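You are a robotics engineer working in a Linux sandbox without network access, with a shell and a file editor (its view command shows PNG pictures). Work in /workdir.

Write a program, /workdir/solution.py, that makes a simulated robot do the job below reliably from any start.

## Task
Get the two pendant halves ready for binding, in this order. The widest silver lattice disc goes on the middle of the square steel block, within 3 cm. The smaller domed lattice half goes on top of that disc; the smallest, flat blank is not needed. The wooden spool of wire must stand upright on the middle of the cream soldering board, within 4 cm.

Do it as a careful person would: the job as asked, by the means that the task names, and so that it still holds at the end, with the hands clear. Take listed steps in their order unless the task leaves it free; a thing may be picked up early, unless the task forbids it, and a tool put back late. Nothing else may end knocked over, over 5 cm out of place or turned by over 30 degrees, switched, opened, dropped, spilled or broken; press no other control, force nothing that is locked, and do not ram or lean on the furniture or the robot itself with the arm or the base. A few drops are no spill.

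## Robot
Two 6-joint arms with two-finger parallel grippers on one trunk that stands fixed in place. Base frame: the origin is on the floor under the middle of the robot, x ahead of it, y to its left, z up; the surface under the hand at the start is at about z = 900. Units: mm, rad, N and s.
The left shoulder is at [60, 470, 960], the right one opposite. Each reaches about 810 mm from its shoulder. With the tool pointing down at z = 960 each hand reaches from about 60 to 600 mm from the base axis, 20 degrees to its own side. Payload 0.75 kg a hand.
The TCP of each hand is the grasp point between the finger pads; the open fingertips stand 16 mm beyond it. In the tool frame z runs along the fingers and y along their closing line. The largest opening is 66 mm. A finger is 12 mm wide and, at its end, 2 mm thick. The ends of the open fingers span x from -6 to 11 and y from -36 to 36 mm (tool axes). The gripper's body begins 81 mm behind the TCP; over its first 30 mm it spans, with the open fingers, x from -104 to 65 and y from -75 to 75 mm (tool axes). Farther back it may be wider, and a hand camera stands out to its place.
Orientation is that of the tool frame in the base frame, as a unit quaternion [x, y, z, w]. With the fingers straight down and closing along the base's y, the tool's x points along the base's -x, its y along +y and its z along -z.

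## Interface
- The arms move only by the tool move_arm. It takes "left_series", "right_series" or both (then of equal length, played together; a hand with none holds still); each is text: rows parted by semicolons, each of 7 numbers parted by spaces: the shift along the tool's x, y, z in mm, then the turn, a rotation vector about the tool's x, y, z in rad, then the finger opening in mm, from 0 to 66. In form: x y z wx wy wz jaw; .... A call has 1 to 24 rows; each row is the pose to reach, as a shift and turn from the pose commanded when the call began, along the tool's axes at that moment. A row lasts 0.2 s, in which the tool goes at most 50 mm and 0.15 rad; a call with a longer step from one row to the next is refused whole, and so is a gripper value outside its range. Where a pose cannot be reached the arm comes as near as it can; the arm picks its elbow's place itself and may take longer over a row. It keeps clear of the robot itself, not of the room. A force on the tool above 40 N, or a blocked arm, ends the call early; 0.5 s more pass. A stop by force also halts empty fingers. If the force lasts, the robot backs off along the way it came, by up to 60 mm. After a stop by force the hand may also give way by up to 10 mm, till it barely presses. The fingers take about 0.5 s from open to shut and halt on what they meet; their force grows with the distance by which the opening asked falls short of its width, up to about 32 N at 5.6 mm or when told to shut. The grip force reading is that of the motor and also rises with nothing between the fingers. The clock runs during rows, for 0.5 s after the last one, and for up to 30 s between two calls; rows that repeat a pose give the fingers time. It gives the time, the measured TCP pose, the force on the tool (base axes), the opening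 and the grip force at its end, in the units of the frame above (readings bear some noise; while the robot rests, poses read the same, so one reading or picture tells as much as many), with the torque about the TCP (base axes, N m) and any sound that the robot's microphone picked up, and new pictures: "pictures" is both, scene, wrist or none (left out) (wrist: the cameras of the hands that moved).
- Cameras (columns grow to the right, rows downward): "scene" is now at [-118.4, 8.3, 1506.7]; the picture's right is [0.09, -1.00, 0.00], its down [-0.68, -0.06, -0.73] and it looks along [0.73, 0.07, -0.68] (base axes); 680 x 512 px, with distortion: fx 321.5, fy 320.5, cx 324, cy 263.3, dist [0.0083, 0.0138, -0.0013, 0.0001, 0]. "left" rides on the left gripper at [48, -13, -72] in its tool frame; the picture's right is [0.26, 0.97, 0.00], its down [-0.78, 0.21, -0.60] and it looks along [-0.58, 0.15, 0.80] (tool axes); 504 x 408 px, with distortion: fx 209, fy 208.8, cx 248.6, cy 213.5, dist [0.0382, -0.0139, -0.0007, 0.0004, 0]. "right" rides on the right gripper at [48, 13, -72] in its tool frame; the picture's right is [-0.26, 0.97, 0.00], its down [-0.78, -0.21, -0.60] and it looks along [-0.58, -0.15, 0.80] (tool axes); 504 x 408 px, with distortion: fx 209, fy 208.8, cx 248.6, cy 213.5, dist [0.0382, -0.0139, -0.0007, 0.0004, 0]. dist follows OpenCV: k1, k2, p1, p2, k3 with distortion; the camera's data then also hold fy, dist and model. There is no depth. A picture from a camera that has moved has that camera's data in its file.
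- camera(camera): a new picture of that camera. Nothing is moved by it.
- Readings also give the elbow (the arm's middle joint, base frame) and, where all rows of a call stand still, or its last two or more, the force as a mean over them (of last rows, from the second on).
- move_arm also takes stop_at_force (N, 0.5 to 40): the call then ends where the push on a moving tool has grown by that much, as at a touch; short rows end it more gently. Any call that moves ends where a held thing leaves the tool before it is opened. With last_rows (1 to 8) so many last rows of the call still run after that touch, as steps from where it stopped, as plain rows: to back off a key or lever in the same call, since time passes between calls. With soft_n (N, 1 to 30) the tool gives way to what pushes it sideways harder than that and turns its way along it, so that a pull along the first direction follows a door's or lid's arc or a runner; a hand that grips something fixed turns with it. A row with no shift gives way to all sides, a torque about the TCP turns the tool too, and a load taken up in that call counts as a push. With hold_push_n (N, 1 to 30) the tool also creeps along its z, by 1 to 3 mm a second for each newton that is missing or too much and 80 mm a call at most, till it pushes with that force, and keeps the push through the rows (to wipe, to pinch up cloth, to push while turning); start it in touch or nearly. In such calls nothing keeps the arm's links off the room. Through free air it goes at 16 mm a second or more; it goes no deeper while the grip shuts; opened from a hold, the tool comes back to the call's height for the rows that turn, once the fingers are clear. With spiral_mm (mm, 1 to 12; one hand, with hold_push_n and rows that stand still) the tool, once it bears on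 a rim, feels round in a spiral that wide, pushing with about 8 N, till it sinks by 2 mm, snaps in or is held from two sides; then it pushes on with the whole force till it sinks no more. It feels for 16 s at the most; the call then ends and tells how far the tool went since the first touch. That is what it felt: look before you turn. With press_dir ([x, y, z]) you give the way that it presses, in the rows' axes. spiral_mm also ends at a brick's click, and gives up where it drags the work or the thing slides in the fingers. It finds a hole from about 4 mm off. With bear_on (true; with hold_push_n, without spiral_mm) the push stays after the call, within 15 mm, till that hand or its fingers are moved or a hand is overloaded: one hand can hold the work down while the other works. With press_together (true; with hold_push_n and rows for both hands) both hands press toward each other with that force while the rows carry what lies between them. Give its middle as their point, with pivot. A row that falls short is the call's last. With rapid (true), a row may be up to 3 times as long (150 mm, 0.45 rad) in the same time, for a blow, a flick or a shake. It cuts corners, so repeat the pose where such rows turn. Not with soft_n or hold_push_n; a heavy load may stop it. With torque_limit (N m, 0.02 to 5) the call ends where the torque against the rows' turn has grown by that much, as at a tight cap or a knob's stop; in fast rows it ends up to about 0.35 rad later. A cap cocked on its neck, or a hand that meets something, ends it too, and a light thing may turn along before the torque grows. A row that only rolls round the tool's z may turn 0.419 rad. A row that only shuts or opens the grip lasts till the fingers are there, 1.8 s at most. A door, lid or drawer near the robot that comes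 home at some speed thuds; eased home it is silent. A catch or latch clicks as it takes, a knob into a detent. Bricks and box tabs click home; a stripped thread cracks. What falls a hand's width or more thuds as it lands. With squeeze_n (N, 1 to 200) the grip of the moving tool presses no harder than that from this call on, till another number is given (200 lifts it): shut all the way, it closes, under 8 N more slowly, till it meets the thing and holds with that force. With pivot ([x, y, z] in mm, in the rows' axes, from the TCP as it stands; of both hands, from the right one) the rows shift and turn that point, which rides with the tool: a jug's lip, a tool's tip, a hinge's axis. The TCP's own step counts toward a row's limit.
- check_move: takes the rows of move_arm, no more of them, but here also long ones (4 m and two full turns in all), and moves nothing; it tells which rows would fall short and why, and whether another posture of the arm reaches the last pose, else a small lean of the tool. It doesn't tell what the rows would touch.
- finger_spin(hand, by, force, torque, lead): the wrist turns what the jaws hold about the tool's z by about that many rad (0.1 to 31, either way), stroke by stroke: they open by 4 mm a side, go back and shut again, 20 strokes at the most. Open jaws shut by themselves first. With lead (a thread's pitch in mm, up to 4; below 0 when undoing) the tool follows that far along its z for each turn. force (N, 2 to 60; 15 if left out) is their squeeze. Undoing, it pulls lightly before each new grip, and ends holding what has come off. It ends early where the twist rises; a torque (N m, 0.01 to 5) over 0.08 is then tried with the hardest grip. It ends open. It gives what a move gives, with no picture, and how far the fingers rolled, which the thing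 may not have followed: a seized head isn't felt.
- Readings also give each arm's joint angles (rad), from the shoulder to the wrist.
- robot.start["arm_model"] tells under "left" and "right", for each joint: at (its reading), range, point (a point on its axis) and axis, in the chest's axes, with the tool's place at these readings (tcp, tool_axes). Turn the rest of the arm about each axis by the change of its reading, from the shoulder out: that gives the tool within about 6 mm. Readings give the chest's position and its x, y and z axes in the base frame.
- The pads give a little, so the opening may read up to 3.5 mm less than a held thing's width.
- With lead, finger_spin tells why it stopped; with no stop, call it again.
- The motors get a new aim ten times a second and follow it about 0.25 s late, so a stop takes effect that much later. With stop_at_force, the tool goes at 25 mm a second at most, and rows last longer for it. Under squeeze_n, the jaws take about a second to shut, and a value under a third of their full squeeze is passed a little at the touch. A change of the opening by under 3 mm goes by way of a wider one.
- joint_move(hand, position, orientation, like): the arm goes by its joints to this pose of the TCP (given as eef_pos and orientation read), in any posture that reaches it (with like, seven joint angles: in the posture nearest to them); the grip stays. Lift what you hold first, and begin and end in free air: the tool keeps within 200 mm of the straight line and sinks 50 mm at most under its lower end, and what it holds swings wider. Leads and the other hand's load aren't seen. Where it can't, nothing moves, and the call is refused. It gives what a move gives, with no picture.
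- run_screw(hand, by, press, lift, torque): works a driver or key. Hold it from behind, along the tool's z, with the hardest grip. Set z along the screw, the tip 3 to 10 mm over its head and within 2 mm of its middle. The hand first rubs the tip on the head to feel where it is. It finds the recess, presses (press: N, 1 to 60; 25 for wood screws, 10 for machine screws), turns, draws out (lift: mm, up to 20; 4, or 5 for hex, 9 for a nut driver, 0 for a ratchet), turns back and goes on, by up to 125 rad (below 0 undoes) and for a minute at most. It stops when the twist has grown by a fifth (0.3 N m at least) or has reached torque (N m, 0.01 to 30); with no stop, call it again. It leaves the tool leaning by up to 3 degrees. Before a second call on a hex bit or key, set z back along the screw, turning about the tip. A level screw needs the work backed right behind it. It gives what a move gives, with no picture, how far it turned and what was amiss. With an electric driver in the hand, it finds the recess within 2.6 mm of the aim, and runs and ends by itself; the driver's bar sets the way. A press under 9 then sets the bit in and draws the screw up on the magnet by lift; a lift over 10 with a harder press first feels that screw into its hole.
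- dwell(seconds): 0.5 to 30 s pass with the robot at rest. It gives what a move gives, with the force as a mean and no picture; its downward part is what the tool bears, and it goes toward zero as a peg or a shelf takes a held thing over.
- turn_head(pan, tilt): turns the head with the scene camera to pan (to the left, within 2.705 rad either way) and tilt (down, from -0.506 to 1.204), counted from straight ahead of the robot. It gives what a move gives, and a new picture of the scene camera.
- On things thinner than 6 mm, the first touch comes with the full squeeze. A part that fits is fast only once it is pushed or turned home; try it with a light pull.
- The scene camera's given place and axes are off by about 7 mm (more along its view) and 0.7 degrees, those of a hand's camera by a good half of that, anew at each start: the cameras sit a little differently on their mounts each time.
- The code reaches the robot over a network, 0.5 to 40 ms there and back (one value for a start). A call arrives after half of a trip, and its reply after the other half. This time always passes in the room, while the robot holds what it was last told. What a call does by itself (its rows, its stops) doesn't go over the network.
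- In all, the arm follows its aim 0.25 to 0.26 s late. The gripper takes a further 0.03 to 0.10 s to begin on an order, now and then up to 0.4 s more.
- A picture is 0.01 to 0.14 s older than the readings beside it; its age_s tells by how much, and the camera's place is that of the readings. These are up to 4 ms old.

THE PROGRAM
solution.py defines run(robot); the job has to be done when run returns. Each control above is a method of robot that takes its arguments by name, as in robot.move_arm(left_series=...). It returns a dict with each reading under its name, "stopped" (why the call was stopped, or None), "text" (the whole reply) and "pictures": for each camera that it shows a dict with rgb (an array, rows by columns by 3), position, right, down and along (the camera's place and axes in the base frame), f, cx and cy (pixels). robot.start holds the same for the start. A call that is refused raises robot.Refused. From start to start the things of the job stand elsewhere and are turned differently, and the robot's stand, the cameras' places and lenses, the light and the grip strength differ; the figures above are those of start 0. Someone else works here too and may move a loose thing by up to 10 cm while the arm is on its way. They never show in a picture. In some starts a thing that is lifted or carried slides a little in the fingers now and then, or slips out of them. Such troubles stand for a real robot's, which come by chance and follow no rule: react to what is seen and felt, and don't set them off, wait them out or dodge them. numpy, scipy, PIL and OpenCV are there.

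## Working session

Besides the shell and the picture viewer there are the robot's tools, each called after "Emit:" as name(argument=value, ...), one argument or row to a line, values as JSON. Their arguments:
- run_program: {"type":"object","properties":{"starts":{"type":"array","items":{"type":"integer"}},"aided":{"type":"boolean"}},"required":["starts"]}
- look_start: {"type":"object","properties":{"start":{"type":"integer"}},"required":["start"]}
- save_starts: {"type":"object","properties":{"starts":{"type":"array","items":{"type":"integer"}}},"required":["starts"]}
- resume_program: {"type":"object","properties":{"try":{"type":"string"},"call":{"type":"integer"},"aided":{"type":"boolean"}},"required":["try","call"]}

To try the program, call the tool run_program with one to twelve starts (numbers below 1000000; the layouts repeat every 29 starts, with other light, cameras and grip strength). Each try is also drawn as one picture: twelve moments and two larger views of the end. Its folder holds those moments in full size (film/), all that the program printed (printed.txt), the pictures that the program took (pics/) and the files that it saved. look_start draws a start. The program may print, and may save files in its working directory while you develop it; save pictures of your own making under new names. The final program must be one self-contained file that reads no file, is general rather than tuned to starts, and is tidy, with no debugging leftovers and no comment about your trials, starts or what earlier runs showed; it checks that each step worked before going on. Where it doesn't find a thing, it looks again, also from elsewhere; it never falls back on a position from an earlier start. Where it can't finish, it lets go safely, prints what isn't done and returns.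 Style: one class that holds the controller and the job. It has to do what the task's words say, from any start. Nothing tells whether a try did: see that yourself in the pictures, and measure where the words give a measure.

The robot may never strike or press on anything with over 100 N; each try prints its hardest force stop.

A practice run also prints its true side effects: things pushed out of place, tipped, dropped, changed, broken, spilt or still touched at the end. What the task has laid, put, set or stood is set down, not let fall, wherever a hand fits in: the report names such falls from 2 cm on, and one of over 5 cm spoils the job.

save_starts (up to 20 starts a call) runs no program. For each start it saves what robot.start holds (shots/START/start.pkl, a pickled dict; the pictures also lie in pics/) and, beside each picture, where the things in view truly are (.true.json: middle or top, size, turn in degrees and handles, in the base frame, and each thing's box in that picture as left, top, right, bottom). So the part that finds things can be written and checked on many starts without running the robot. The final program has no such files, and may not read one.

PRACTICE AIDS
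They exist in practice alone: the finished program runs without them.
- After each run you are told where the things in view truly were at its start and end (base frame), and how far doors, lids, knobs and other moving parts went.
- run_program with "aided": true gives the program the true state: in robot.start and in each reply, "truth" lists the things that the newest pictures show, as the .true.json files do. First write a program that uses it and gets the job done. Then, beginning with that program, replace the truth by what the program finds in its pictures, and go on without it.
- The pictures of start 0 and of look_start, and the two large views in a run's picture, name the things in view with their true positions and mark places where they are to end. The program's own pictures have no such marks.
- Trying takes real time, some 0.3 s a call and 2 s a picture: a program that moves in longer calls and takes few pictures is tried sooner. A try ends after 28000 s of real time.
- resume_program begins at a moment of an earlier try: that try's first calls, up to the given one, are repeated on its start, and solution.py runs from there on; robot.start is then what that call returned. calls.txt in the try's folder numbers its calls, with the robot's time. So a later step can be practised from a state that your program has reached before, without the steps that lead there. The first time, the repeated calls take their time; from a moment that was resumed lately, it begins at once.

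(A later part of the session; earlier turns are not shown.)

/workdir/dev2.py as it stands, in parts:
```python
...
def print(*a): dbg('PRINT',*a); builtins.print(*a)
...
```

View /workdir/v/chk47.png

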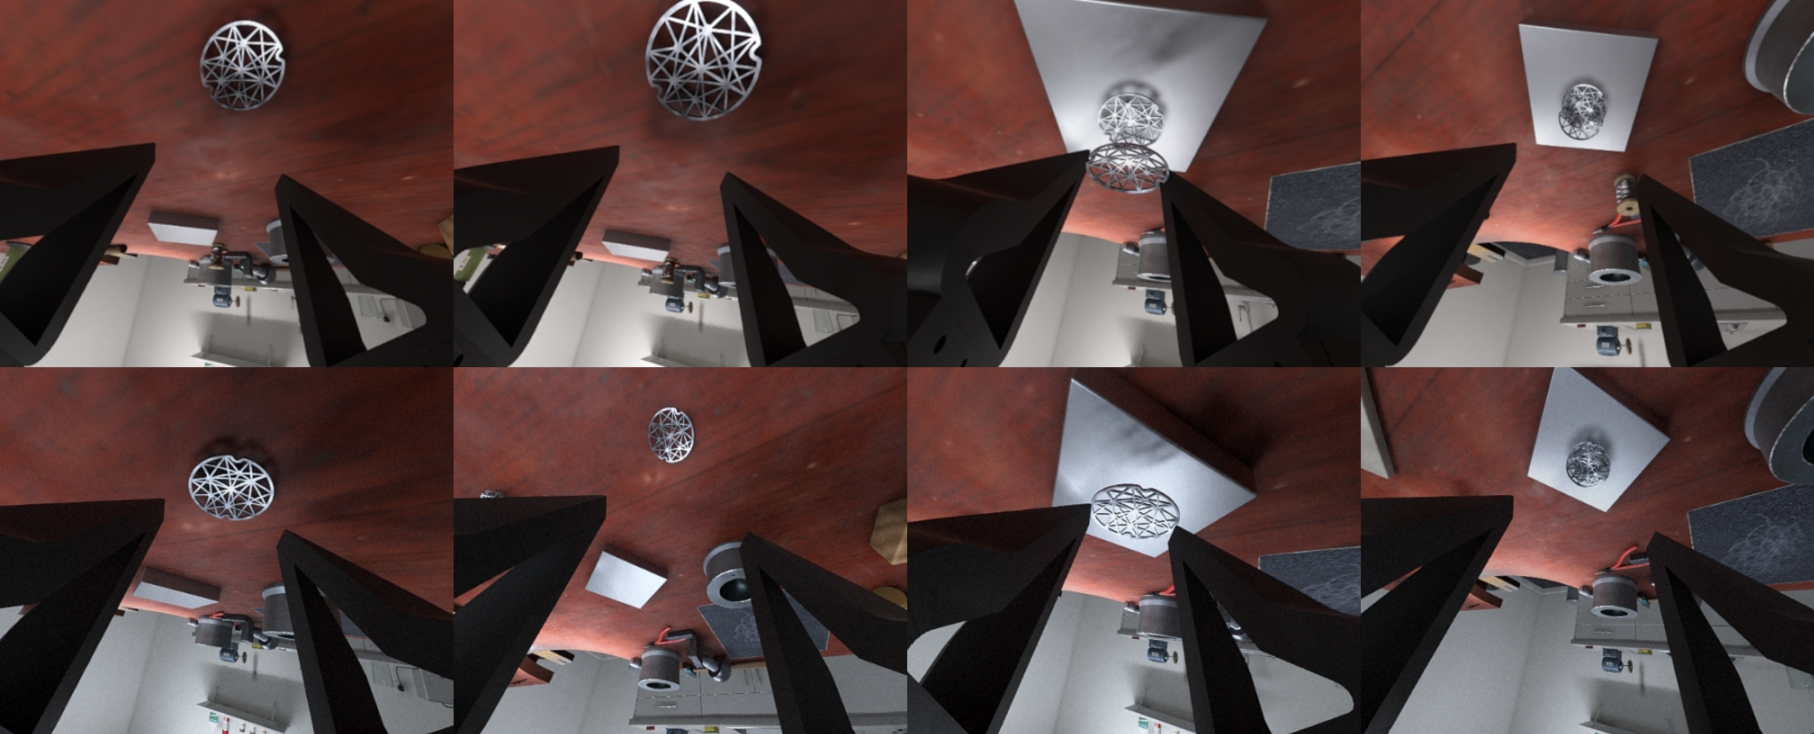

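Emit:
run_program(
  starts=[244,245,246,247,248,249,250,251,252,253,254,255],
)

```text
start 244: the program ran to its end; ended at 171 s after 112 calls; force stops 0; side effects: none; picture: runs/048_start244/film.png
truly, at the start (base frame, mm): part-formed pendant half middle [432.0, 155.0, 902.0], turned 172.0 degrees; steel bench block top [670.0, 107.0, 920.0], turned 60.0 degrees; finished pendant half middle [449.0, 3.0, 904.0], turned 50.0 degrees; binding wire spool middle [565.0, -5.0, 925.0], turned -27.0 degrees; soldering board top [472.0, -183.0, 914.0], turned -157.0 degrees; soldering board middle [472.0, -183.0, 907.0], turned -155.0 degrees; medium doming die middle [610.0, 270.0, 926.0], turned -90.0 degrees
truly, at the end (base frame, mm): part-formed pendant half middle [672.0, 105.0, 922.0], turned -158.0 degrees; steel bench block top [670.0, 107.0, 920.0], turned 60.0 degrees; finished pendant half middle [670.0, 105.0, 926.0], turned 66.0 degrees; binding wire spool middle [476.0, -182.0, 939.0], turned -39.0 degrees; soldering board top [472.0, -183.0, 914.0], turned -157.0 degrees; nail brush middle [562.0, -800.0, 917.0], turned -90.0 degrees; smallest ball punch middle [610.0, 674.0, 950.0], turned -90.0 degrees; slim ball punch middle [610.0, 622.0, 951.0], turned -90.0 degrees
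truly, parts that move: chain-nose pliers handle turns from 0 (shut) to 28 (open) degrees: 0 at the start, 0 to 0 on the way, 0 at the end; spark button slides from 0 (shut) to 5 (open) mm: -0 at the start, -0 to -0 on the way, -0 at the end; gas knob turns from 0 (shut) to 90 (open) degrees: 0 at the start, 0 to 0 on the way, 0 at the end
The disc is 4 mm from the middle of the block.
The dome is 2 mm from the middle of the block.
The spool is 4 mm from the middle of the board.
The job is done.

start 245: the program ran to its end; ended at 157 s after 108 calls; force stops 0; side effects: none; picture: runs/048_start245/film.png
truly, at the start (base frame, mm): part-formed pendant half middle [250.0, 157.0, 902.0], turned -26.0 degrees; steel bench block top [498.0, 144.0, 920.0], turned 156.0 degrees; finished pendant half middle [326.0, 108.0, 904.0], turned -44.0 degrees; binding wire spool middle [564.0, -65.0, 925.0], turned -145.0 degrees; soldering board top [342.0, -76.0, 914.0], turned 78.0 degrees; soldering board middle [342.0, -76.0, 907.0], turned 80.0 degrees; steel bench block middle [498.0, 144.0, 910.0], turned 162.0 degrees; silver ring middle [481.0, -263.0, 906.0], turned -90.0 degrees; silver ring middle [473.0, -287.0, 906.0], turned -90.0 degrees; medium doming die middle [560.0, 320.0, 926.0], turned -90.0 degrees; silver ring middle [505.0, -263.0, 906.0], turned -90.0 degrees; parts dish middle [493.0, -280.0, 909.0], turned -90.0 degrees; silver ring middle [513.0, -286.0, 906.0], turned -90.0 degrees; hand file middle [568.0, -275.0, 911.0], turned -86.0 degrees; pendant blank middle [503.0, -390.0, 901.0], turned -90.0 degrees; medium ball punch middle [560.0, 516.0, 955.0], turned -90.0 degrees
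truly, at the end (base frame, mm): part-formed pendant half middle [499.0, 143.0, 922.0], turned -49.0 degrees; steel bench block top [498.0, 144.0, 920.0], turned 156.0 degrees; finished pendant half middle [500.0, 144.0, 926.0], turned -27.0 degrees; binding wire spool middle [342.0, -77.0, 939.0], turned -129.0 degrees; soldering board top [342.0, -76.0, 914.0], turned 78.0 degrees; gas knob middle [498.0, -510.0, 1056.0], turned to 0.0 degrees (shut 0.0, open 90.0); nail brush middle [512.0, -750.0, 917.0], turned -90.0 degrees; spark button middle [489.0, -484.0, 1025.0], slid to -0.0 (shut 0.0, open 5.0); smallest ball punch middle [560.0, 724.0, 950.0], turned -90.0 degrees; butane torch middle [504.0, -526.0, 972.0], turned -70.0 degrees; slim ball punch middle [560.0, 672.0, 951.0], turned -90.0 degrees; smaller ball punch middle [560.0, 620.0, 952.0], turned -90.0 degrees; small ball punch middle [560.0, 568.0, 953.0], turned -90.0 degrees; punch rack middle [560.0, 620.0, 920.0], turned -90.0 degrees; medium ball punch middle [560.0, 516.0, 955.0], turned -90.0 degrees
truly, parts that move: gas knob turns from 0 (shut) to 90 (open) degrees: 0 at the start, 0 to 0 on the way, 0 at the end; spark button slides from 0 (shut) to 5 (open) mm: -0 at the start, -0 to -0 on the way, -0 at the end; chain-nose pliers handle turns from 0 (shut) to 28 (open) degrees: 0 at the start, 0 to 0 on the way, 0 at the end
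The disc is 1 mm from the middle of the block.
The dome is 1 mm from the middle of the block.
The spool is 2 mm from the middle of the board.
The job is done.

start 246: the program ran to its end; ended at 179 s after 128 calls; force stops 0; side effects: none; picture: runs/048_start246/film.png
truly, at the start (base frame, mm): part-formed pendant half middle [377.0, 261.0, 902.0], turned 94.0 degrees; steel bench block top [564.0, 154.0, 920.0], turned 52.0 degrees; finished pendant half middle [329.0, 98.0, 904.0], turned 117.0 degrees; binding wire spool middle [653.0, 47.0, 925.0], turned -167.0 degrees; soldering board top [364.0, -38.0, 914.0], turned -6.0 degrees; soldering board middle [364.0, -38.0, 907.0], turned -4.0 degrees; steel bench block middle [564.0, 154.0, 910.0], turned 58.0 degrees; silver ring middle [543.0, -198.0, 906.0], turned -90.0 degrees; silver ring middle [535.0, -222.0, 906.0], turned -90.0 degrees; parts dish middle [555.0, -215.0, 909.0], turned -90.0 degrees; silver ring middle [567.0, -198.0, 906.0], turned -90.0 degrees; silver ring middle [555.0, -236.0, 906.0], turned -90.0 degrees; medium doming die middle [560.0, 420.0, 926.0], turned -90.0 degrees; silver ring middle [575.0, -222.0, 906.0], turned -90.0 degrees; hand file middle [630.0, -210.0, 911.0], turned -86.0 degrees
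truly, at the end (base frame, mm): part-formed pendant half middle [563.0, 157.0, 922.0], turned 94.0 degrees; steel bench block top [564.0, 154.0, 920.0], turned 52.0 degrees; finished pendant half middle [564.0, 159.0, 926.0], turned 137.0 degrees; binding wire spool middle [366.0, -39.0, 939.0], turned 157.0 degrees; soldering board top [364.0, -38.0, 914.0], turned -6.0 degrees; nail brush middle [512.0, -650.0, 917.0], turned -90.0 degrees; smaller ball punch middle [560.0, 720.0, 952.0], turned -90.0 degrees; small ball punch middle [560.0, 668.0, 953.0], turned -90.0 degrees; slim ball punch middle [560.0, 772.0, 951.0], turned -90.0 degrees; medium ball punch middle [560.0, 616.0, 955.0], turned -90.0 degrees; smallest ball punch middle [560.0, 824.0, 950.0], turned -90.0 degrees; punch rack middle [560.0, 720.0, 920.0], turned -90.0 degrees; gas knob middle [560.0, -445.0, 1056.0], turned to 0.0 degrees (shut 0.0, open 90.0)
truly, parts that move: spark button slides from 0 (shut) to 5 (open) mm: -0 at the start, -0 to -0 on the way, -0 at the end; gas knob turns from 0 (shut) to 90 (open) degrees: 0 at the start, 0 to 0 on the way, 0 at the end; chain-nose pliers handle turns from 0 (shut) to 28 (open) degrees: 0 at the start, 0 to 0 on the way, 0 at the end
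The disc is 1 mm from the middle of the block.
The dome is 5 mm from the middle of the block.
The spool is 2 mm from the middle of the board.
The job is done.

start 247: the program ran to its end; ended at 170 s after 126 calls; force stops 0; side effects: none; picture: runs/048_start247/film.png
truly, at the start (base frame, mm): part-formed pendant half middle [439.0, 279.0, 902.0], turned -126.0 degrees; steel bench block top [545.0, 157.0, 920.0], turned -47.0 degrees; finished pendant half middle [406.0, 69.0, 904.0], turned 99.0 degrees; binding wire spool middle [548.0, 25.0, 925.0], turned 34.0 degrees; soldering board top [345.0, -55.0, 914.0], turned -173.0 degrees; soldering board middle [345.0, -55.0, 907.0], turned -171.0 degrees; steel bench block middle [545.0, 157.0, 910.0], turned -41.0 degrees; medium doming die middle [610.0, 320.0, 926.0], turned -90.0 degrees; silver ring middle [550.0, -263.0, 906.0], turned -90.0 degrees; silver ring middle [542.0, -287.0, 906.0], turned -90.0 degrees; silver ring middle [574.0, -263.0, 906.0], turned -90.0 degrees; parts dish middle [562.0, -280.0, 909.0], turned -90.0 degrees; medium ball punch middle [610.0, 516.0, 955.0], turned -90.0 degrees; silver ring middle [582.0, -287.0, 906.0], turned -90.0 degrees; hand file middle [637.0, -275.0, 911.0], turned -86.0 degrees; small ball punch middle [610.0, 568.0, 953.0], turned -90.0 degrees
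truly, at the end (base frame, mm): part-formed pendant half middle [548.0, 156.0, 922.0], turned -134.0 degrees; steel bench block top [545.0, 157.0, 920.0], turned -47.0 degrees; finished pendant half middle [550.0, 155.0, 926.0], turned 114.0 degrees; binding wire spool middle [347.0, -56.0, 939.0], turned 15.0 degrees; soldering board top [345.0, -55.0, 914.0], turned -173.0 degrees; nail brush middle [562.0, -750.0, 917.0], turned -90.0 degrees; gas knob middle [567.0, -510.0, 1056.0], turned to 0.0 degrees (shut 0.0, open 90.0); smallest ball punch middle [610.0, 724.0, 950.0], turned -90.0 degrees; slim ball punch middle [610.0, 672.0, 951.0], turned -90.0 degrees; spark button middle [558.0, -485.0, 1025.0], slid to -0.0 (shut 0.0, open 5.0); smaller ball punch middle [610.0, 620.0, 952.0], turned -90.0 degrees; butane torch middle [573.0, -526.0, 972.0], turned -70.0 degrees; small ball punch middle [610.0, 568.0, 953.0], turned -90.0 degrees
truly, parts that move: gas knob turns from 0 (shut) to 90 (open) degrees: 0 at the start, 0 to 0 on the way, 0 at the end; spark button slides from 0 (shut) to 5 (open) mm: -0 at the start, -0 to -0 on the way, -0 at the end; chain-nose pliers handle turns from 0 (shut) to 28 (open) degrees: 0 at the start, 0 to 0 on the way, 0 at the end
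The disc is 2 mm from the middle of the block.
The dome is 1 mm from the middle of the block.
The spool is 3 mm from the middle of the board.
The job is done.

start 248: the program ran to its end; ended at 195 s after 124 calls; force stops 0; side effects: none; picture: runs/048_start248/film.png
truly, at the start (base frame, mm): part-formed pendant half middle [326.0, 295.0, 902.0], turned 72.0 degrees; steel bench block top [561.0, 208.0, 920.0], turned -96.0 degrees; finished pendant half middle [376.0, 28.0, 904.0], turned 162.0 degrees; binding wire spool middle [682.0, 85.0, 925.0], turned -36.0 degrees; soldering board top [385.0, -93.0, 914.0], turned -8.0 degrees; soldering board middle [385.0, -93.0, 907.0], turned -6.0 degrees; steel bench block middle [561.0, 208.0, 910.0], turned -90.0 degrees; medium doming die middle [560.0, 320.0, 926.0], turned -90.0 degrees; silver ring middle [543.0, -173.0, 906.0], turned -90.0 degrees; silver ring middle [535.0, -197.0, 906.0], turned -90.0 degrees; parts dish middle [555.0, -190.0, 909.0], turned -90.0 degrees; silver ring middle [567.0, -173.0, 906.0], turned -90.0 degrees; silver ring middle [555.0, -211.0, 906.0], turned -90.0 degrees; silver ring middle [575.0, -197.0, 906.0], turned -90.0 degrees; hand file middle [630.0, -185.0, 911.0], turned -86.0 degrees; pendant blank middle [565.0, -300.0, 901.0], turned -90.0 degrees
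truly, at the end (base frame, mm): part-formed pendant half middle [563.0, 208.0, 922.0], turned 68.0 degrees; steel bench block top [561.0, 208.0, 920.0], turned -96.0 degrees; finished pendant half middle [562.0, 208.0, 926.0], turned -174.0 degrees; binding wire spool middle [385.0, -94.0, 939.0], turned -64.0 degrees; soldering board top [385.0, -93.0, 914.0], turned -8.0 degrees; nail brush middle [512.0, -750.0, 917.0], turned -90.0 degrees; smallest ball punch middle [560.0, 724.0, 950.0], turned -90.0 degrees; slim ball punch middle [560.0, 672.0, 951.0], turned -90.0 degrees; smaller ball punch middle [560.0, 620.0, 952.0], turned -90.0 degrees; small ball punch middle [560.0, 568.0, 953.0], turned -90.0 degrees; punch rack middle [560.0, 620.0, 920.0], turned -90.0 degrees; medium ball punch middle [560.0, 516.0, 955.0], turned -90.0 degrees
truly, parts that move: chain-nose pliers handle turns from 0 (shut) to 28 (open) degrees: 0 at the start, 0 to 0 on the way, 0 at the end; spark button slides from 0 (shut) to 5 (open) mm: -0 at the start, -0 to -0 on the way, -0 at the end
Trouble: the disc is no longer under the hand.
The disc is 3 mm from the middle of the block.
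The dome is 2 mm from the middle of the block.
The spool is 2 mm from the middle of the board.
The job is done.

start 249: the program ran to its end; ended at 241 s after 171 calls; force stops 0; side effects: none; picture: runs/048_start249/film.png
truly, at the start (base frame, mm): part-formed pendant half middle [436.0, 149.0, 902.0], turned -59.0 degrees; steel bench block top [559.0, 1.0, 920.0], turned -52.0 degrees; finished pendant half middle [289.0, -74.0, 904.0], turned 160.0 degrees; binding wire spool middle [621.0, -184.0, 925.0], turned -137.0 degrees; soldering board top [301.0, -270.0, 914.0], turned -96.0 degrees; soldering board middle [301.0, -270.0, 907.0], turned -94.0 degrees; silver ring middle [493.0, -363.0, 906.0], turned -90.0 degrees; silver ring middle [485.0, -387.0, 906.0], turned -90.0 degrees; silver ring middle [517.0, -363.0, 906.0], turned -90.0 degrees; parts dish middle [505.0, -380.0, 909.0], turned -90.0 degrees; silver ring middle [505.0, -401.0, 906.0], turned -90.0 degrees; silver ring middle [525.0, -386.0, 906.0], turned -90.0 degrees; hand file middle [580.0, -375.0, 911.0], turned -86.0 degrees; steel bench block middle [559.0, 1.0, 910.0], turned -46.0 degrees; medium doming die middle [560.0, 220.0, 926.0], turned -90.0 degrees; pendant blank middle [515.0, -490.0, 901.0], turned -90.0 degrees
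truly, at the end (base frame, mm): part-formed pendant half middle [559.0, 0.0, 922.0], turned 126.0 degrees; steel bench block top [559.0, 1.0, 920.0], turned -52.0 degrees; finished pendant half middle [560.0, -2.0, 926.0], turned -176.0 degrees; binding wire spool middle [298.0, -270.0, 939.0], turned -124.0 degrees; soldering board top [301.0, -270.0, 914.0], turned -96.0 degrees; gas knob middle [510.0, -610.0, 1056.0], turned to 0.0 degrees (shut 0.0, open 90.0); spark button middle [501.0, -584.0, 1025.0], slid to -0.0 (shut 0.0, open 5.0); butane torch middle [516.0, -626.0, 972.0], turned -70.0 degrees; nail brush middle [512.0, -850.0, 917.0], turned -90.0 degrees; smallest ball punch middle [560.0, 624.0, 950.0], turned -90.0 degrees; slim ball punch middle [560.0, 572.0, 951.0], turned -90.0 degrees; smaller ball punch middle [560.0, 520.0, 952.0], turned -90.0 degrees; pendant blank middle [515.0, -490.0, 901.0], turned -90.0 degrees
truly, parts that move: spark button slides from 0 (shut) to 5 (open) mm: -0 at the start, -0 to -0 on the way, -0 at the end; gas knob turns from 0 (shut) to 90 (open) degrees: 0 at the start, 0 to 0 on the way, 0 at the end; chain-nose pliers handle turns from 0 (shut) to 28 (open) degrees: 0 at the start, 0 to 0 on the way, 0 at the end
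Trouble: the disc is no longer under the hand.
Trouble: stopped in row 3 (left hand): the held thing left the tool; the commanded pose is now the measured one.
The disc is 3 mm from the middle of the block.
The dome is 9 mm from the middle of the block.
The spool is 2 mm from the middle of the board.
The job is done.

start 250: the program ran to its end; ended at 166 s after 115 calls; force stops 0; side effects: none; picture: runs/048_start250/film.png
truly, at the start (base frame, mm): part-formed pendant half middle [411.0, 43.0, 902.0], turned -28.0 degrees; steel bench block top [574.0, 145.0, 920.0], turned 145.0 degrees; finished pendant half middle [343.0, 33.0, 904.0], turned 70.0 degrees; binding wire spool middle [537.0, -53.0, 925.0], turned 113.0 degrees; soldering board top [369.0, -197.0, 914.0], turned -148.0 degrees; soldering board middle [369.0, -197.0, 907.0], turned -146.0 degrees; steel bench block middle [574.0, 145.0, 910.0], turned 151.0 degrees; medium doming die middle [560.0, 270.0, 926.0], turned -90.0 degrees; silver ring middle [535.0, -367.0, 906.0], turned -90.0 degrees; silver ring middle [567.0, -343.0, 906.0], turned -90.0 degrees; parts dish middle [555.0, -360.0, 909.0], turned -90.0 degrees; silver ring middle [555.0, -381.0, 906.0], turned -90.0 degrees
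truly, at the end (base frame, mm): part-formed pendant half middle [573.0, 144.0, 922.0], turned -38.0 degrees; steel bench block top [574.0, 145.0, 920.0], turned 145.0 degrees; finished pendant half middle [571.0, 143.0, 926.0], turned 95.0 degrees; binding wire spool middle [368.0, -196.0, 939.0], turned 115.0 degrees; soldering board top [369.0, -197.0, 914.0], turned -148.0 degrees; nail brush middle [512.0, -800.0, 917.0], turned -90.0 degrees; gas knob middle [560.0, -590.0, 1056.0], turned to 0.0 degrees (shut 0.0, open 90.0); spark button middle [551.0, -565.0, 1025.0], slid to -0.0 (shut 0.0, open 5.0); smallest ball punch middle [560.0, 674.0, 950.0], turned -90.0 degrees; butane torch middle [566.0, -606.0, 972.0], turned -70.0 degrees; slim ball punch middle [560.0, 622.0, 951.0], turned -90.0 degrees; smaller ball punch middle [560.0, 570.0, 952.0], turned -90.0 degrees; punch rack middle [560.0, 570.0, 920.0], turned -90.0 degrees; small ball punch middle [560.0, 518.0, 953.0], turned -90.0 degrees
truly, parts that move: gas knob turns from 0 (shut) to 90 (open) degrees: 0 at the start, 0 to 0 on the way, 0 at the end; spark button slides from 0 (shut) to 5 (open) mm: -0 at the start, -0 to -0 on the way, -0 at the end; chain-nose pliers handle turns from 0 (shut) to 28 (open) degrees: 0 at the start, 0 to 0 on the way, 0 at the end
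The disc is 2 mm from the middle of the block.
The dome is 4 mm from the middle of the block.
The spool is 1 mm from the middle of the board.
The job is done.

start 251: the program ran to its end; ended at 165 s after 113 calls; force stops 0; side effects: none; picture: runs/048_start251/film.png
truly, at the start (base frame, mm): part-formed pendant half middle [247.0, 268.0, 902.0], turned -86.0 degrees; steel bench block top [494.0, 85.0, 920.0], turned -135.0 degrees; finished pendant half middle [264.0, 21.0, 904.0], turned 146.0 degrees; binding wire spool middle [562.0, -27.0, 925.0], turned -177.0 degrees; soldering board top [333.0, -158.0, 914.0], turned -103.0 degrees; soldering board middle [333.0, -158.0, 907.0], turned -101.0 degrees; steel bench block middle [494.0, 85.0, 910.0], turned -129.0 degrees; silver ring middle [448.0, -313.0, 906.0], turned -90.0 degrees; silver ring middle [440.0, -337.0, 906.0], turned -90.0 degrees; parts dish middle [460.0, -330.0, 909.0], turned -90.0 degrees; hand file middle [535.0, -325.0, 911.0], turned -86.0 degrees; medium doming die middle [560.0, 270.0, 926.0], turned -90.0 degrees; pendant blank middle [470.0, -440.0, 901.0], turned -90.0 degrees
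truly, at the end (base frame, mm): part-formed pendant half middle [496.0, 79.0, 922.0], turned -78.0 degrees; steel bench block top [494.0, 85.0, 920.0], turned -135.0 degrees; finished pendant half middle [497.0, 76.0, 926.0], turned 170.0 degrees; binding wire spool middle [331.0, -157.0, 939.0], turned -171.0 degrees; soldering board top [333.0, -158.0, 914.0], turned -103.0 degrees; gas knob middle [465.0, -560.0, 1056.0], turned to 0.0 degrees (shut 0.0, open 90.0); spark button middle [456.0, -534.0, 1025.0], slid to -0.0 (shut 0.0, open 5.0); butane torch middle [471.0, -576.0, 972.0], turned -70.0 degrees; nail brush middle [512.0, -800.0, 917.0], turned -90.0 degrees; smallest ball punch middle [560.0, 674.0, 950.0], turned -90.0 degrees; slim ball punch middle [560.0, 622.0, 951.0], turned -90.0 degrees; smaller ball punch middle [560.0, 570.0, 952.0], turned -90.0 degrees; punch rack middle [560.0, 570.0, 920.0], turned -90.0 degrees; small ball punch middle [560.0, 518.0, 953.0], turned -90.0 degrees; burnt ring middle [565.0, -580.0, 902.0], turned -60.0 degrees; pendant blank middle [470.0, -440.0, 901.0], turned -90.0 degrees
truly, parts that move: gas knob turns from 0 (shut) to 90 (open) degrees: 0 at the start, 0 to 0 on the way, 0 at the end; spark button slides from 0 (shut) to 5 (open) mm: -0 at the start, -0 to -0 on the way, -0 at the end; chain-nose pliers handle turns from 0 (shut) to 28 (open) degrees: 0 at the start, 0 to 0 on the way, 0 at the end
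The disc is 5 mm from the middle of the block.
The dome is 18 mm from the middle of the block.
The spool is 2 mm from the middle of the board.
The job is done.

start 252: the program ran to its end; ended at 231 s after 138 calls; force stops 0; side effects: none; picture: runs/048_start252/film.png
truly, at the start (base frame, mm): part-formed pendant half middle [416.0, 237.0, 902.0], turned 22.0 degrees; steel bench block top [535.0, 240.0, 920.0], turned 90.0 degrees; finished pendant half middle [403.0, 308.0, 904.0], turned 49.0 degrees; binding wire spool middle [637.0, 205.0, 925.0], turned 12.0 degrees; soldering board top [441.0, 12.0, 914.0], turned -156.0 degrees; soldering board middle [441.0, 12.0, 907.0], turned -154.0 degrees; medium doming die middle [560.0, 370.0, 926.0], turned -90.0 degrees; medium ball punch middle [560.0, 566.0, 955.0], turned -90.0 degrees; small ball punch middle [560.0, 618.0, 953.0], turned -90.0 degrees; steel bench block middle [535.0, 240.0, 910.0], turned 96.0 degrees; smaller ball punch middle [560.0, 670.0, 952.0], turned -90.0 degrees; silver ring middle [543.0, -162.0, 906.0], turned -90.0 degrees; silver ring middle [535.0, -186.0, 906.0], turned -90.0 degrees; punch rack middle [560.0, 670.0, 920.0], turned -90.0 degrees; parts dish middle [555.0, -179.0, 909.0], turned -90.0 degrees; silver ring middle [567.0, -162.0, 906.0], turned -90.0 degrees
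truly, at the end (base frame, mm): part-formed pendant half middle [539.0, 236.0, 922.0], turned 21.0 degrees; steel bench block top [535.0, 240.0, 920.0], turned 90.0 degrees; finished pendant half middle [539.0, 233.0, 926.0], turned 34.0 degrees; binding wire spool middle [440.0, 10.0, 939.0], turned -13.0 degrees; soldering board top [441.0, 12.0, 914.0], turned -156.0 degrees; nail brush middle [512.0, -700.0, 917.0], turned -90.0 degrees; slim ball punch middle [560.0, 722.0, 951.0], turned -90.0 degrees; smaller ball punch middle [560.0, 670.0, 952.0], turned -90.0 degrees; smallest ball punch middle [560.0, 774.0, 950.0], turned -90.0 degrees; small ball punch middle [560.0, 618.0, 953.0], turned -90.0 degrees; punch rack middle [560.0, 670.0, 920.0], turned -90.0 degrees; medium ball punch middle [560.0, 566.0, 955.0], turned -90.0 degrees
truly, parts that move: gas knob turns from 0 (shut) to 90 (open) degrees: 0 at the start, 0 to 0 on the way, 0 at the end; chain-nose pliers handle turns from 0 (shut) to 28 (open) degrees: 0 at the start, 0 to 0 on the way, 0 at the end; spark button slides from 0 (shut) to 5 (open) mm: -0 at the start, -0 to -0 on the way, -0 at the end; sweeps drawer slides from 0 (shut) to 260 (open) mm: 0 at the start, 0 to 0 on the way, 0 at the end
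Trouble: looking for the disc at [414. 242.] showed nothing.
Trouble: looking for the disc at [376. 400.] showed dome.
Trouble: looking for the disc at [ 558. -284.] showed blank.
The disc is 4 mm from the middle of the block.
The dome is 12 mm from the middle of the block.
The spool is 1 mm from the middle of the board.
The job is done.

start 253: the program ran to its end; ended at 184 s after 119 calls; force stops 0; side effects: none; picture: runs/048_start253/film.png
truly, at the start (base frame, mm): part-formed pendant half middle [266.0, 319.0, 902.0], turned -104.0 degrees; steel bench block top [567.0, 184.0, 920.0], turned -175.0 degrees; finished pendant half middle [280.0, 185.0, 904.0], turned 132.0 degrees; binding wire spool middle [495.0, 13.0, 925.0], turned 117.0 degrees; soldering board top [313.0, -8.0, 914.0], turned 41.0 degrees; soldering board middle [313.0, -8.0, 907.0], turned 43.0 degrees; medium doming die middle [560.0, 320.0, 926.0], turned -90.0 degrees; steel bench block middle [567.0, 184.0, 910.0], turned -169.0 degrees; small ball punch middle [560.0, 568.0, 953.0], turned -90.0 degrees; silver ring middle [543.0, -206.0, 906.0], turned -90.0 degrees; silver ring middle [535.0, -230.0, 906.0], turned -90.0 degrees; silver ring middle [567.0, -206.0, 906.0], turned -90.0 degrees; parts dish middle [555.0, -223.0, 909.0], turned -90.0 degrees; silver ring middle [555.0, -244.0, 906.0], turned -90.0 degrees; smaller ball punch middle [560.0, 620.0, 952.0], turned -90.0 degrees; silver ring middle [575.0, -230.0, 906.0], turned -90.0 degrees
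truly, at the end (base frame, mm): part-formed pendant half middle [567.0, 184.0, 922.0], turned -94.0 degrees; steel bench block top [567.0, 184.0, 920.0], turned -175.0 degrees; finished pendant half middle [568.0, 184.0, 926.0], turned 153.0 degrees; binding wire spool middle [313.0, -9.0, 939.0], turned 102.0 degrees; soldering board top [313.0, -8.0, 914.0], turned 41.0 degrees; nail brush middle [512.0, -750.0, 917.0], turned -90.0 degrees; smallest ball punch middle [560.0, 724.0, 950.0], turned -90.0 degrees; slim ball punch middle [560.0, 672.0, 951.0], turned -90.0 degrees; smaller ball punch middle [560.0, 620.0, 952.0], turned -90.0 degrees; small ball punch middle [560.0, 568.0, 953.0], turned -90.0 degrees; punch rack middle [560.0, 620.0, 920.0], turned -90.0 degrees; medium ball punch middle [560.0, 516.0, 955.0], turned -90.0 degrees; gas knob middle [560.0, -453.0, 1056.0], turned to 0.0 degrees (shut 0.0, open 90.0)
truly, parts that move: gas knob turns from 0 (shut) to 90 (open) degrees: 0 at the start, 0 to 0 on the way, 0 at the end; spark button slides from 0 (shut) to 5 (open) mm: -0 at the start, -0 to -0 on the way, -0 at the end; chain-nose pliers handle turns from 0 (shut) to 28 (open) degrees: 0 at the start, 0 to 0 on the way, 0 at the end
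Trouble: the disc is no longer under the hand.
The disc is 1 mm from the middle of the block.
The dome is 5 mm from the middle of the block.
The spool is 1 mm from the middle of the board.
The job is done.

start 254: the program ran to its end; ended at 167 s after 112 calls; force stops 0; side effects: none; picture: runs/048_start254/film.png
truly, at the start (base frame, mm): part-formed pendant half middle [451.0, 202.0, 902.0], turned 8.0 degrees; steel bench block top [606.0, 137.0, 920.0], turned -9.0 degrees; finished pendant half middle [310.0, 96.0, 904.0], turned 4.0 degrees; binding wire spool middle [594.0, -2.0, 925.0], turned 33.0 degrees; soldering board top [380.0, -243.0, 914.0], turned 47.0 degrees; soldering board middle [380.0, -243.0, 907.0], turned 49.0 degrees; steel bench block middle [606.0, 137.0, 910.0], turned -3.0 degrees; medium doming die middle [610.0, 320.0, 926.0], turned -90.0 degrees; silver ring middle [593.0, -299.0, 906.0], turned -90.0 degrees; silver ring middle [585.0, -323.0, 906.0], turned -90.0 degrees
truly, at the end (base frame, mm): part-formed pendant half middle [610.0, 136.0, 922.0], turned 21.0 degrees; steel bench block top [606.0, 137.0, 920.0], turned -9.0 degrees; finished pendant half middle [610.0, 134.0, 926.0], turned 28.0 degrees; binding wire spool middle [377.0, -244.0, 939.0], turned 13.0 degrees; soldering board top [380.0, -243.0, 914.0], turned 47.0 degrees; nail brush middle [562.0, -750.0, 917.0], turned -90.0 degrees; smallest ball punch middle [610.0, 724.0, 950.0], turned -90.0 degrees; slim ball punch middle [610.0, 672.0, 951.0], turned -90.0 degrees; gas knob middle [610.0, -546.0, 1056.0], turned to 0.0 degrees (shut 0.0, open 90.0); smaller ball punch middle [610.0, 620.0, 952.0], turned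 -90.0 degrees
truly, parts that move: gas knob turns from 0 (shut) to 90 (open) degrees: 0 at the start, 0 to 0 on the way, 0 at the end; spark button slides from 0 (shut) to 5 (open) mm: -0 at the start, -0 to -0 on the way, -0 at the end; chain-nose pliers handle turns from 0 (shut) to 28 (open) degrees: 0 at the start, 0 to 0 on the way, 0 at the end
The disc is 4 mm from the middle of the block.
The dome is 5 mm from the middle of the block.
The spool is 3 mm from the middle of the board.
The job is done.

start 255: the program ran to its end; ended at 163 s after 109 calls; force stops 0; side effects: none; picture: runs/048_start255/film.png
truly, at the start (base frame, mm): part-formed pendant half middle [335.0, 153.0, 902.0], turned -178.0 degrees; steel bench block top [563.0, 192.0, 920.0], turned -14.0 degrees; finished pendant half middle [379.0, 62.0, 904.0], turned -80.0 degrees; binding wire spool middle [628.0, -28.0, 925.0], turned 42.0 degrees; soldering board top [352.0, -102.0, 914.0], turned -16.0 degrees; soldering board middle [352.0, -102.0, 907.0], turned -14.0 degrees; medium doming die middle [560.0, 320.0, 926.0], turned -90.0 degrees; steel bench block middle [563.0, 192.0, 910.0], turned -8.0 degrees; medium ball punch middle [560.0, 516.0, 955.0], turned -90.0 degrees; silver ring middle [578.0, -263.0, 906.0], turned -90.0 degrees; silver ring middle [570.0, -287.0, 906.0], turned -90.0 degrees; small ball punch middle [560.0, 568.0, 953.0], turned -90.0 degrees; parts dish middle [590.0, -280.0, 909.0], turned -90.0 degrees; silver ring middle [602.0, -263.0, 906.0], turned -90.0 degrees; silver ring middle [590.0, -301.0, 906.0], turned -90.0 degrees; silver ring middle [610.0, -286.0, 906.0], turned -90.0 degrees
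truly, at the end (base frame, mm): part-formed pendant half middle [566.0, 189.0, 922.0], turned -164.0 degrees; steel bench block top [563.0, 192.0, 920.0], turned -14.0 degrees; finished pendant half middle [567.0, 190.0, 926.0], turned -58.0 degrees; binding wire spool middle [346.0, -105.0, 939.0], turned 47.0 degrees; soldering board top [352.0, -102.0, 914.0], turned -16.0 degrees; nail brush middle [512.0, -750.0, 917.0], turned -90.0 degrees; smallest ball punch middle [560.0, 724.0, 950.0], turned -90.0 degrees; slim ball punch middle [560.0, 672.0, 951.0], turned -90.0 degrees; smaller ball punch middle [560.0, 620.0, 952.0], turned -90.0 degrees; small ball punch middle [560.0, 568.0, 953.0], turned -90.0 degrees; punch rack middle [560.0, 620.0, 920.0], turned -90.0 degrees; medium ball punch middle [560.0, 516.0, 955.0], turned -90.0 degrees
truly, parts that move: chain-nose pliers handle turns from 0 (shut) to 28 (open) degrees: 0 at the start, 0 to 0 on the way, 0 at the end; gas knob turns from 0 (shut) to 90 (open) degrees: 0 at the start, 0 to 0 on the way, 0 at the end
The disc is 4 mm from the middle of the block.
The dome is 3 mm from the middle of the block.
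The spool is 6 mm from the middle of the board.
The job is done.
```

```bash
cd /workdir && cmp solution.py final_v24.py && echo same && python3 -c "import solution; print(solution.run)" && grep -n -E "open\(|pickle|truth|np\.load|imread|imwrite|^class |^import |^from " solution.py; wc -l solution.py
```

```text
same
<function run at 0x7fd6ffcd76a0>
2:from itertools import cycle, product
3:from types import SimpleNamespace
5:import cv2
6:import numpy as np
7:from scipy import ndimage
8:from scipy.optimize import least_squares
9:from scipy.spatial.transform import Rotation
849:class PendantJob:
1457 solution.py
```

View /workdir/runs/048_start249/film.png

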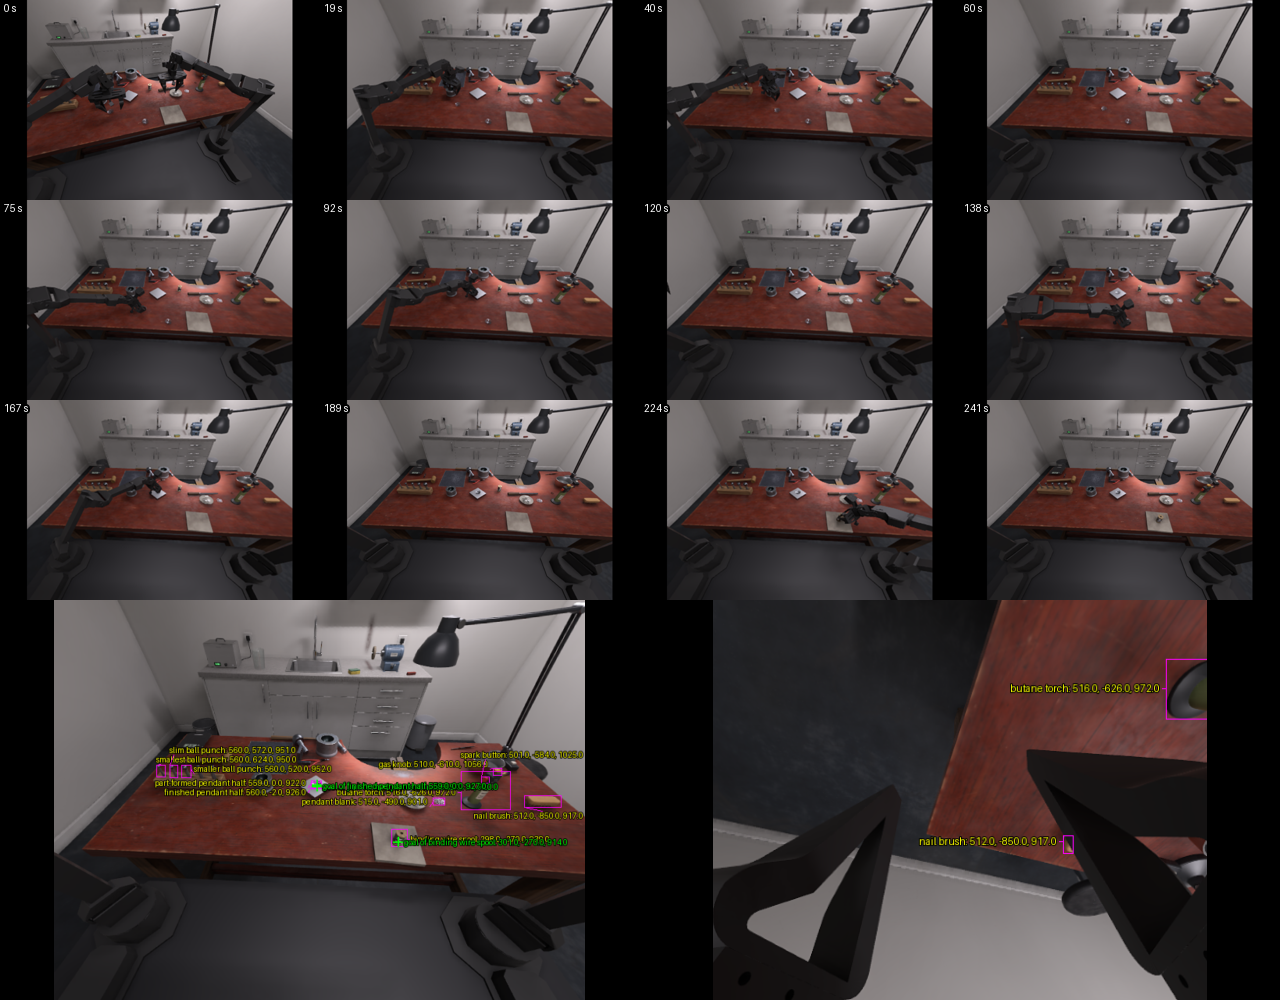

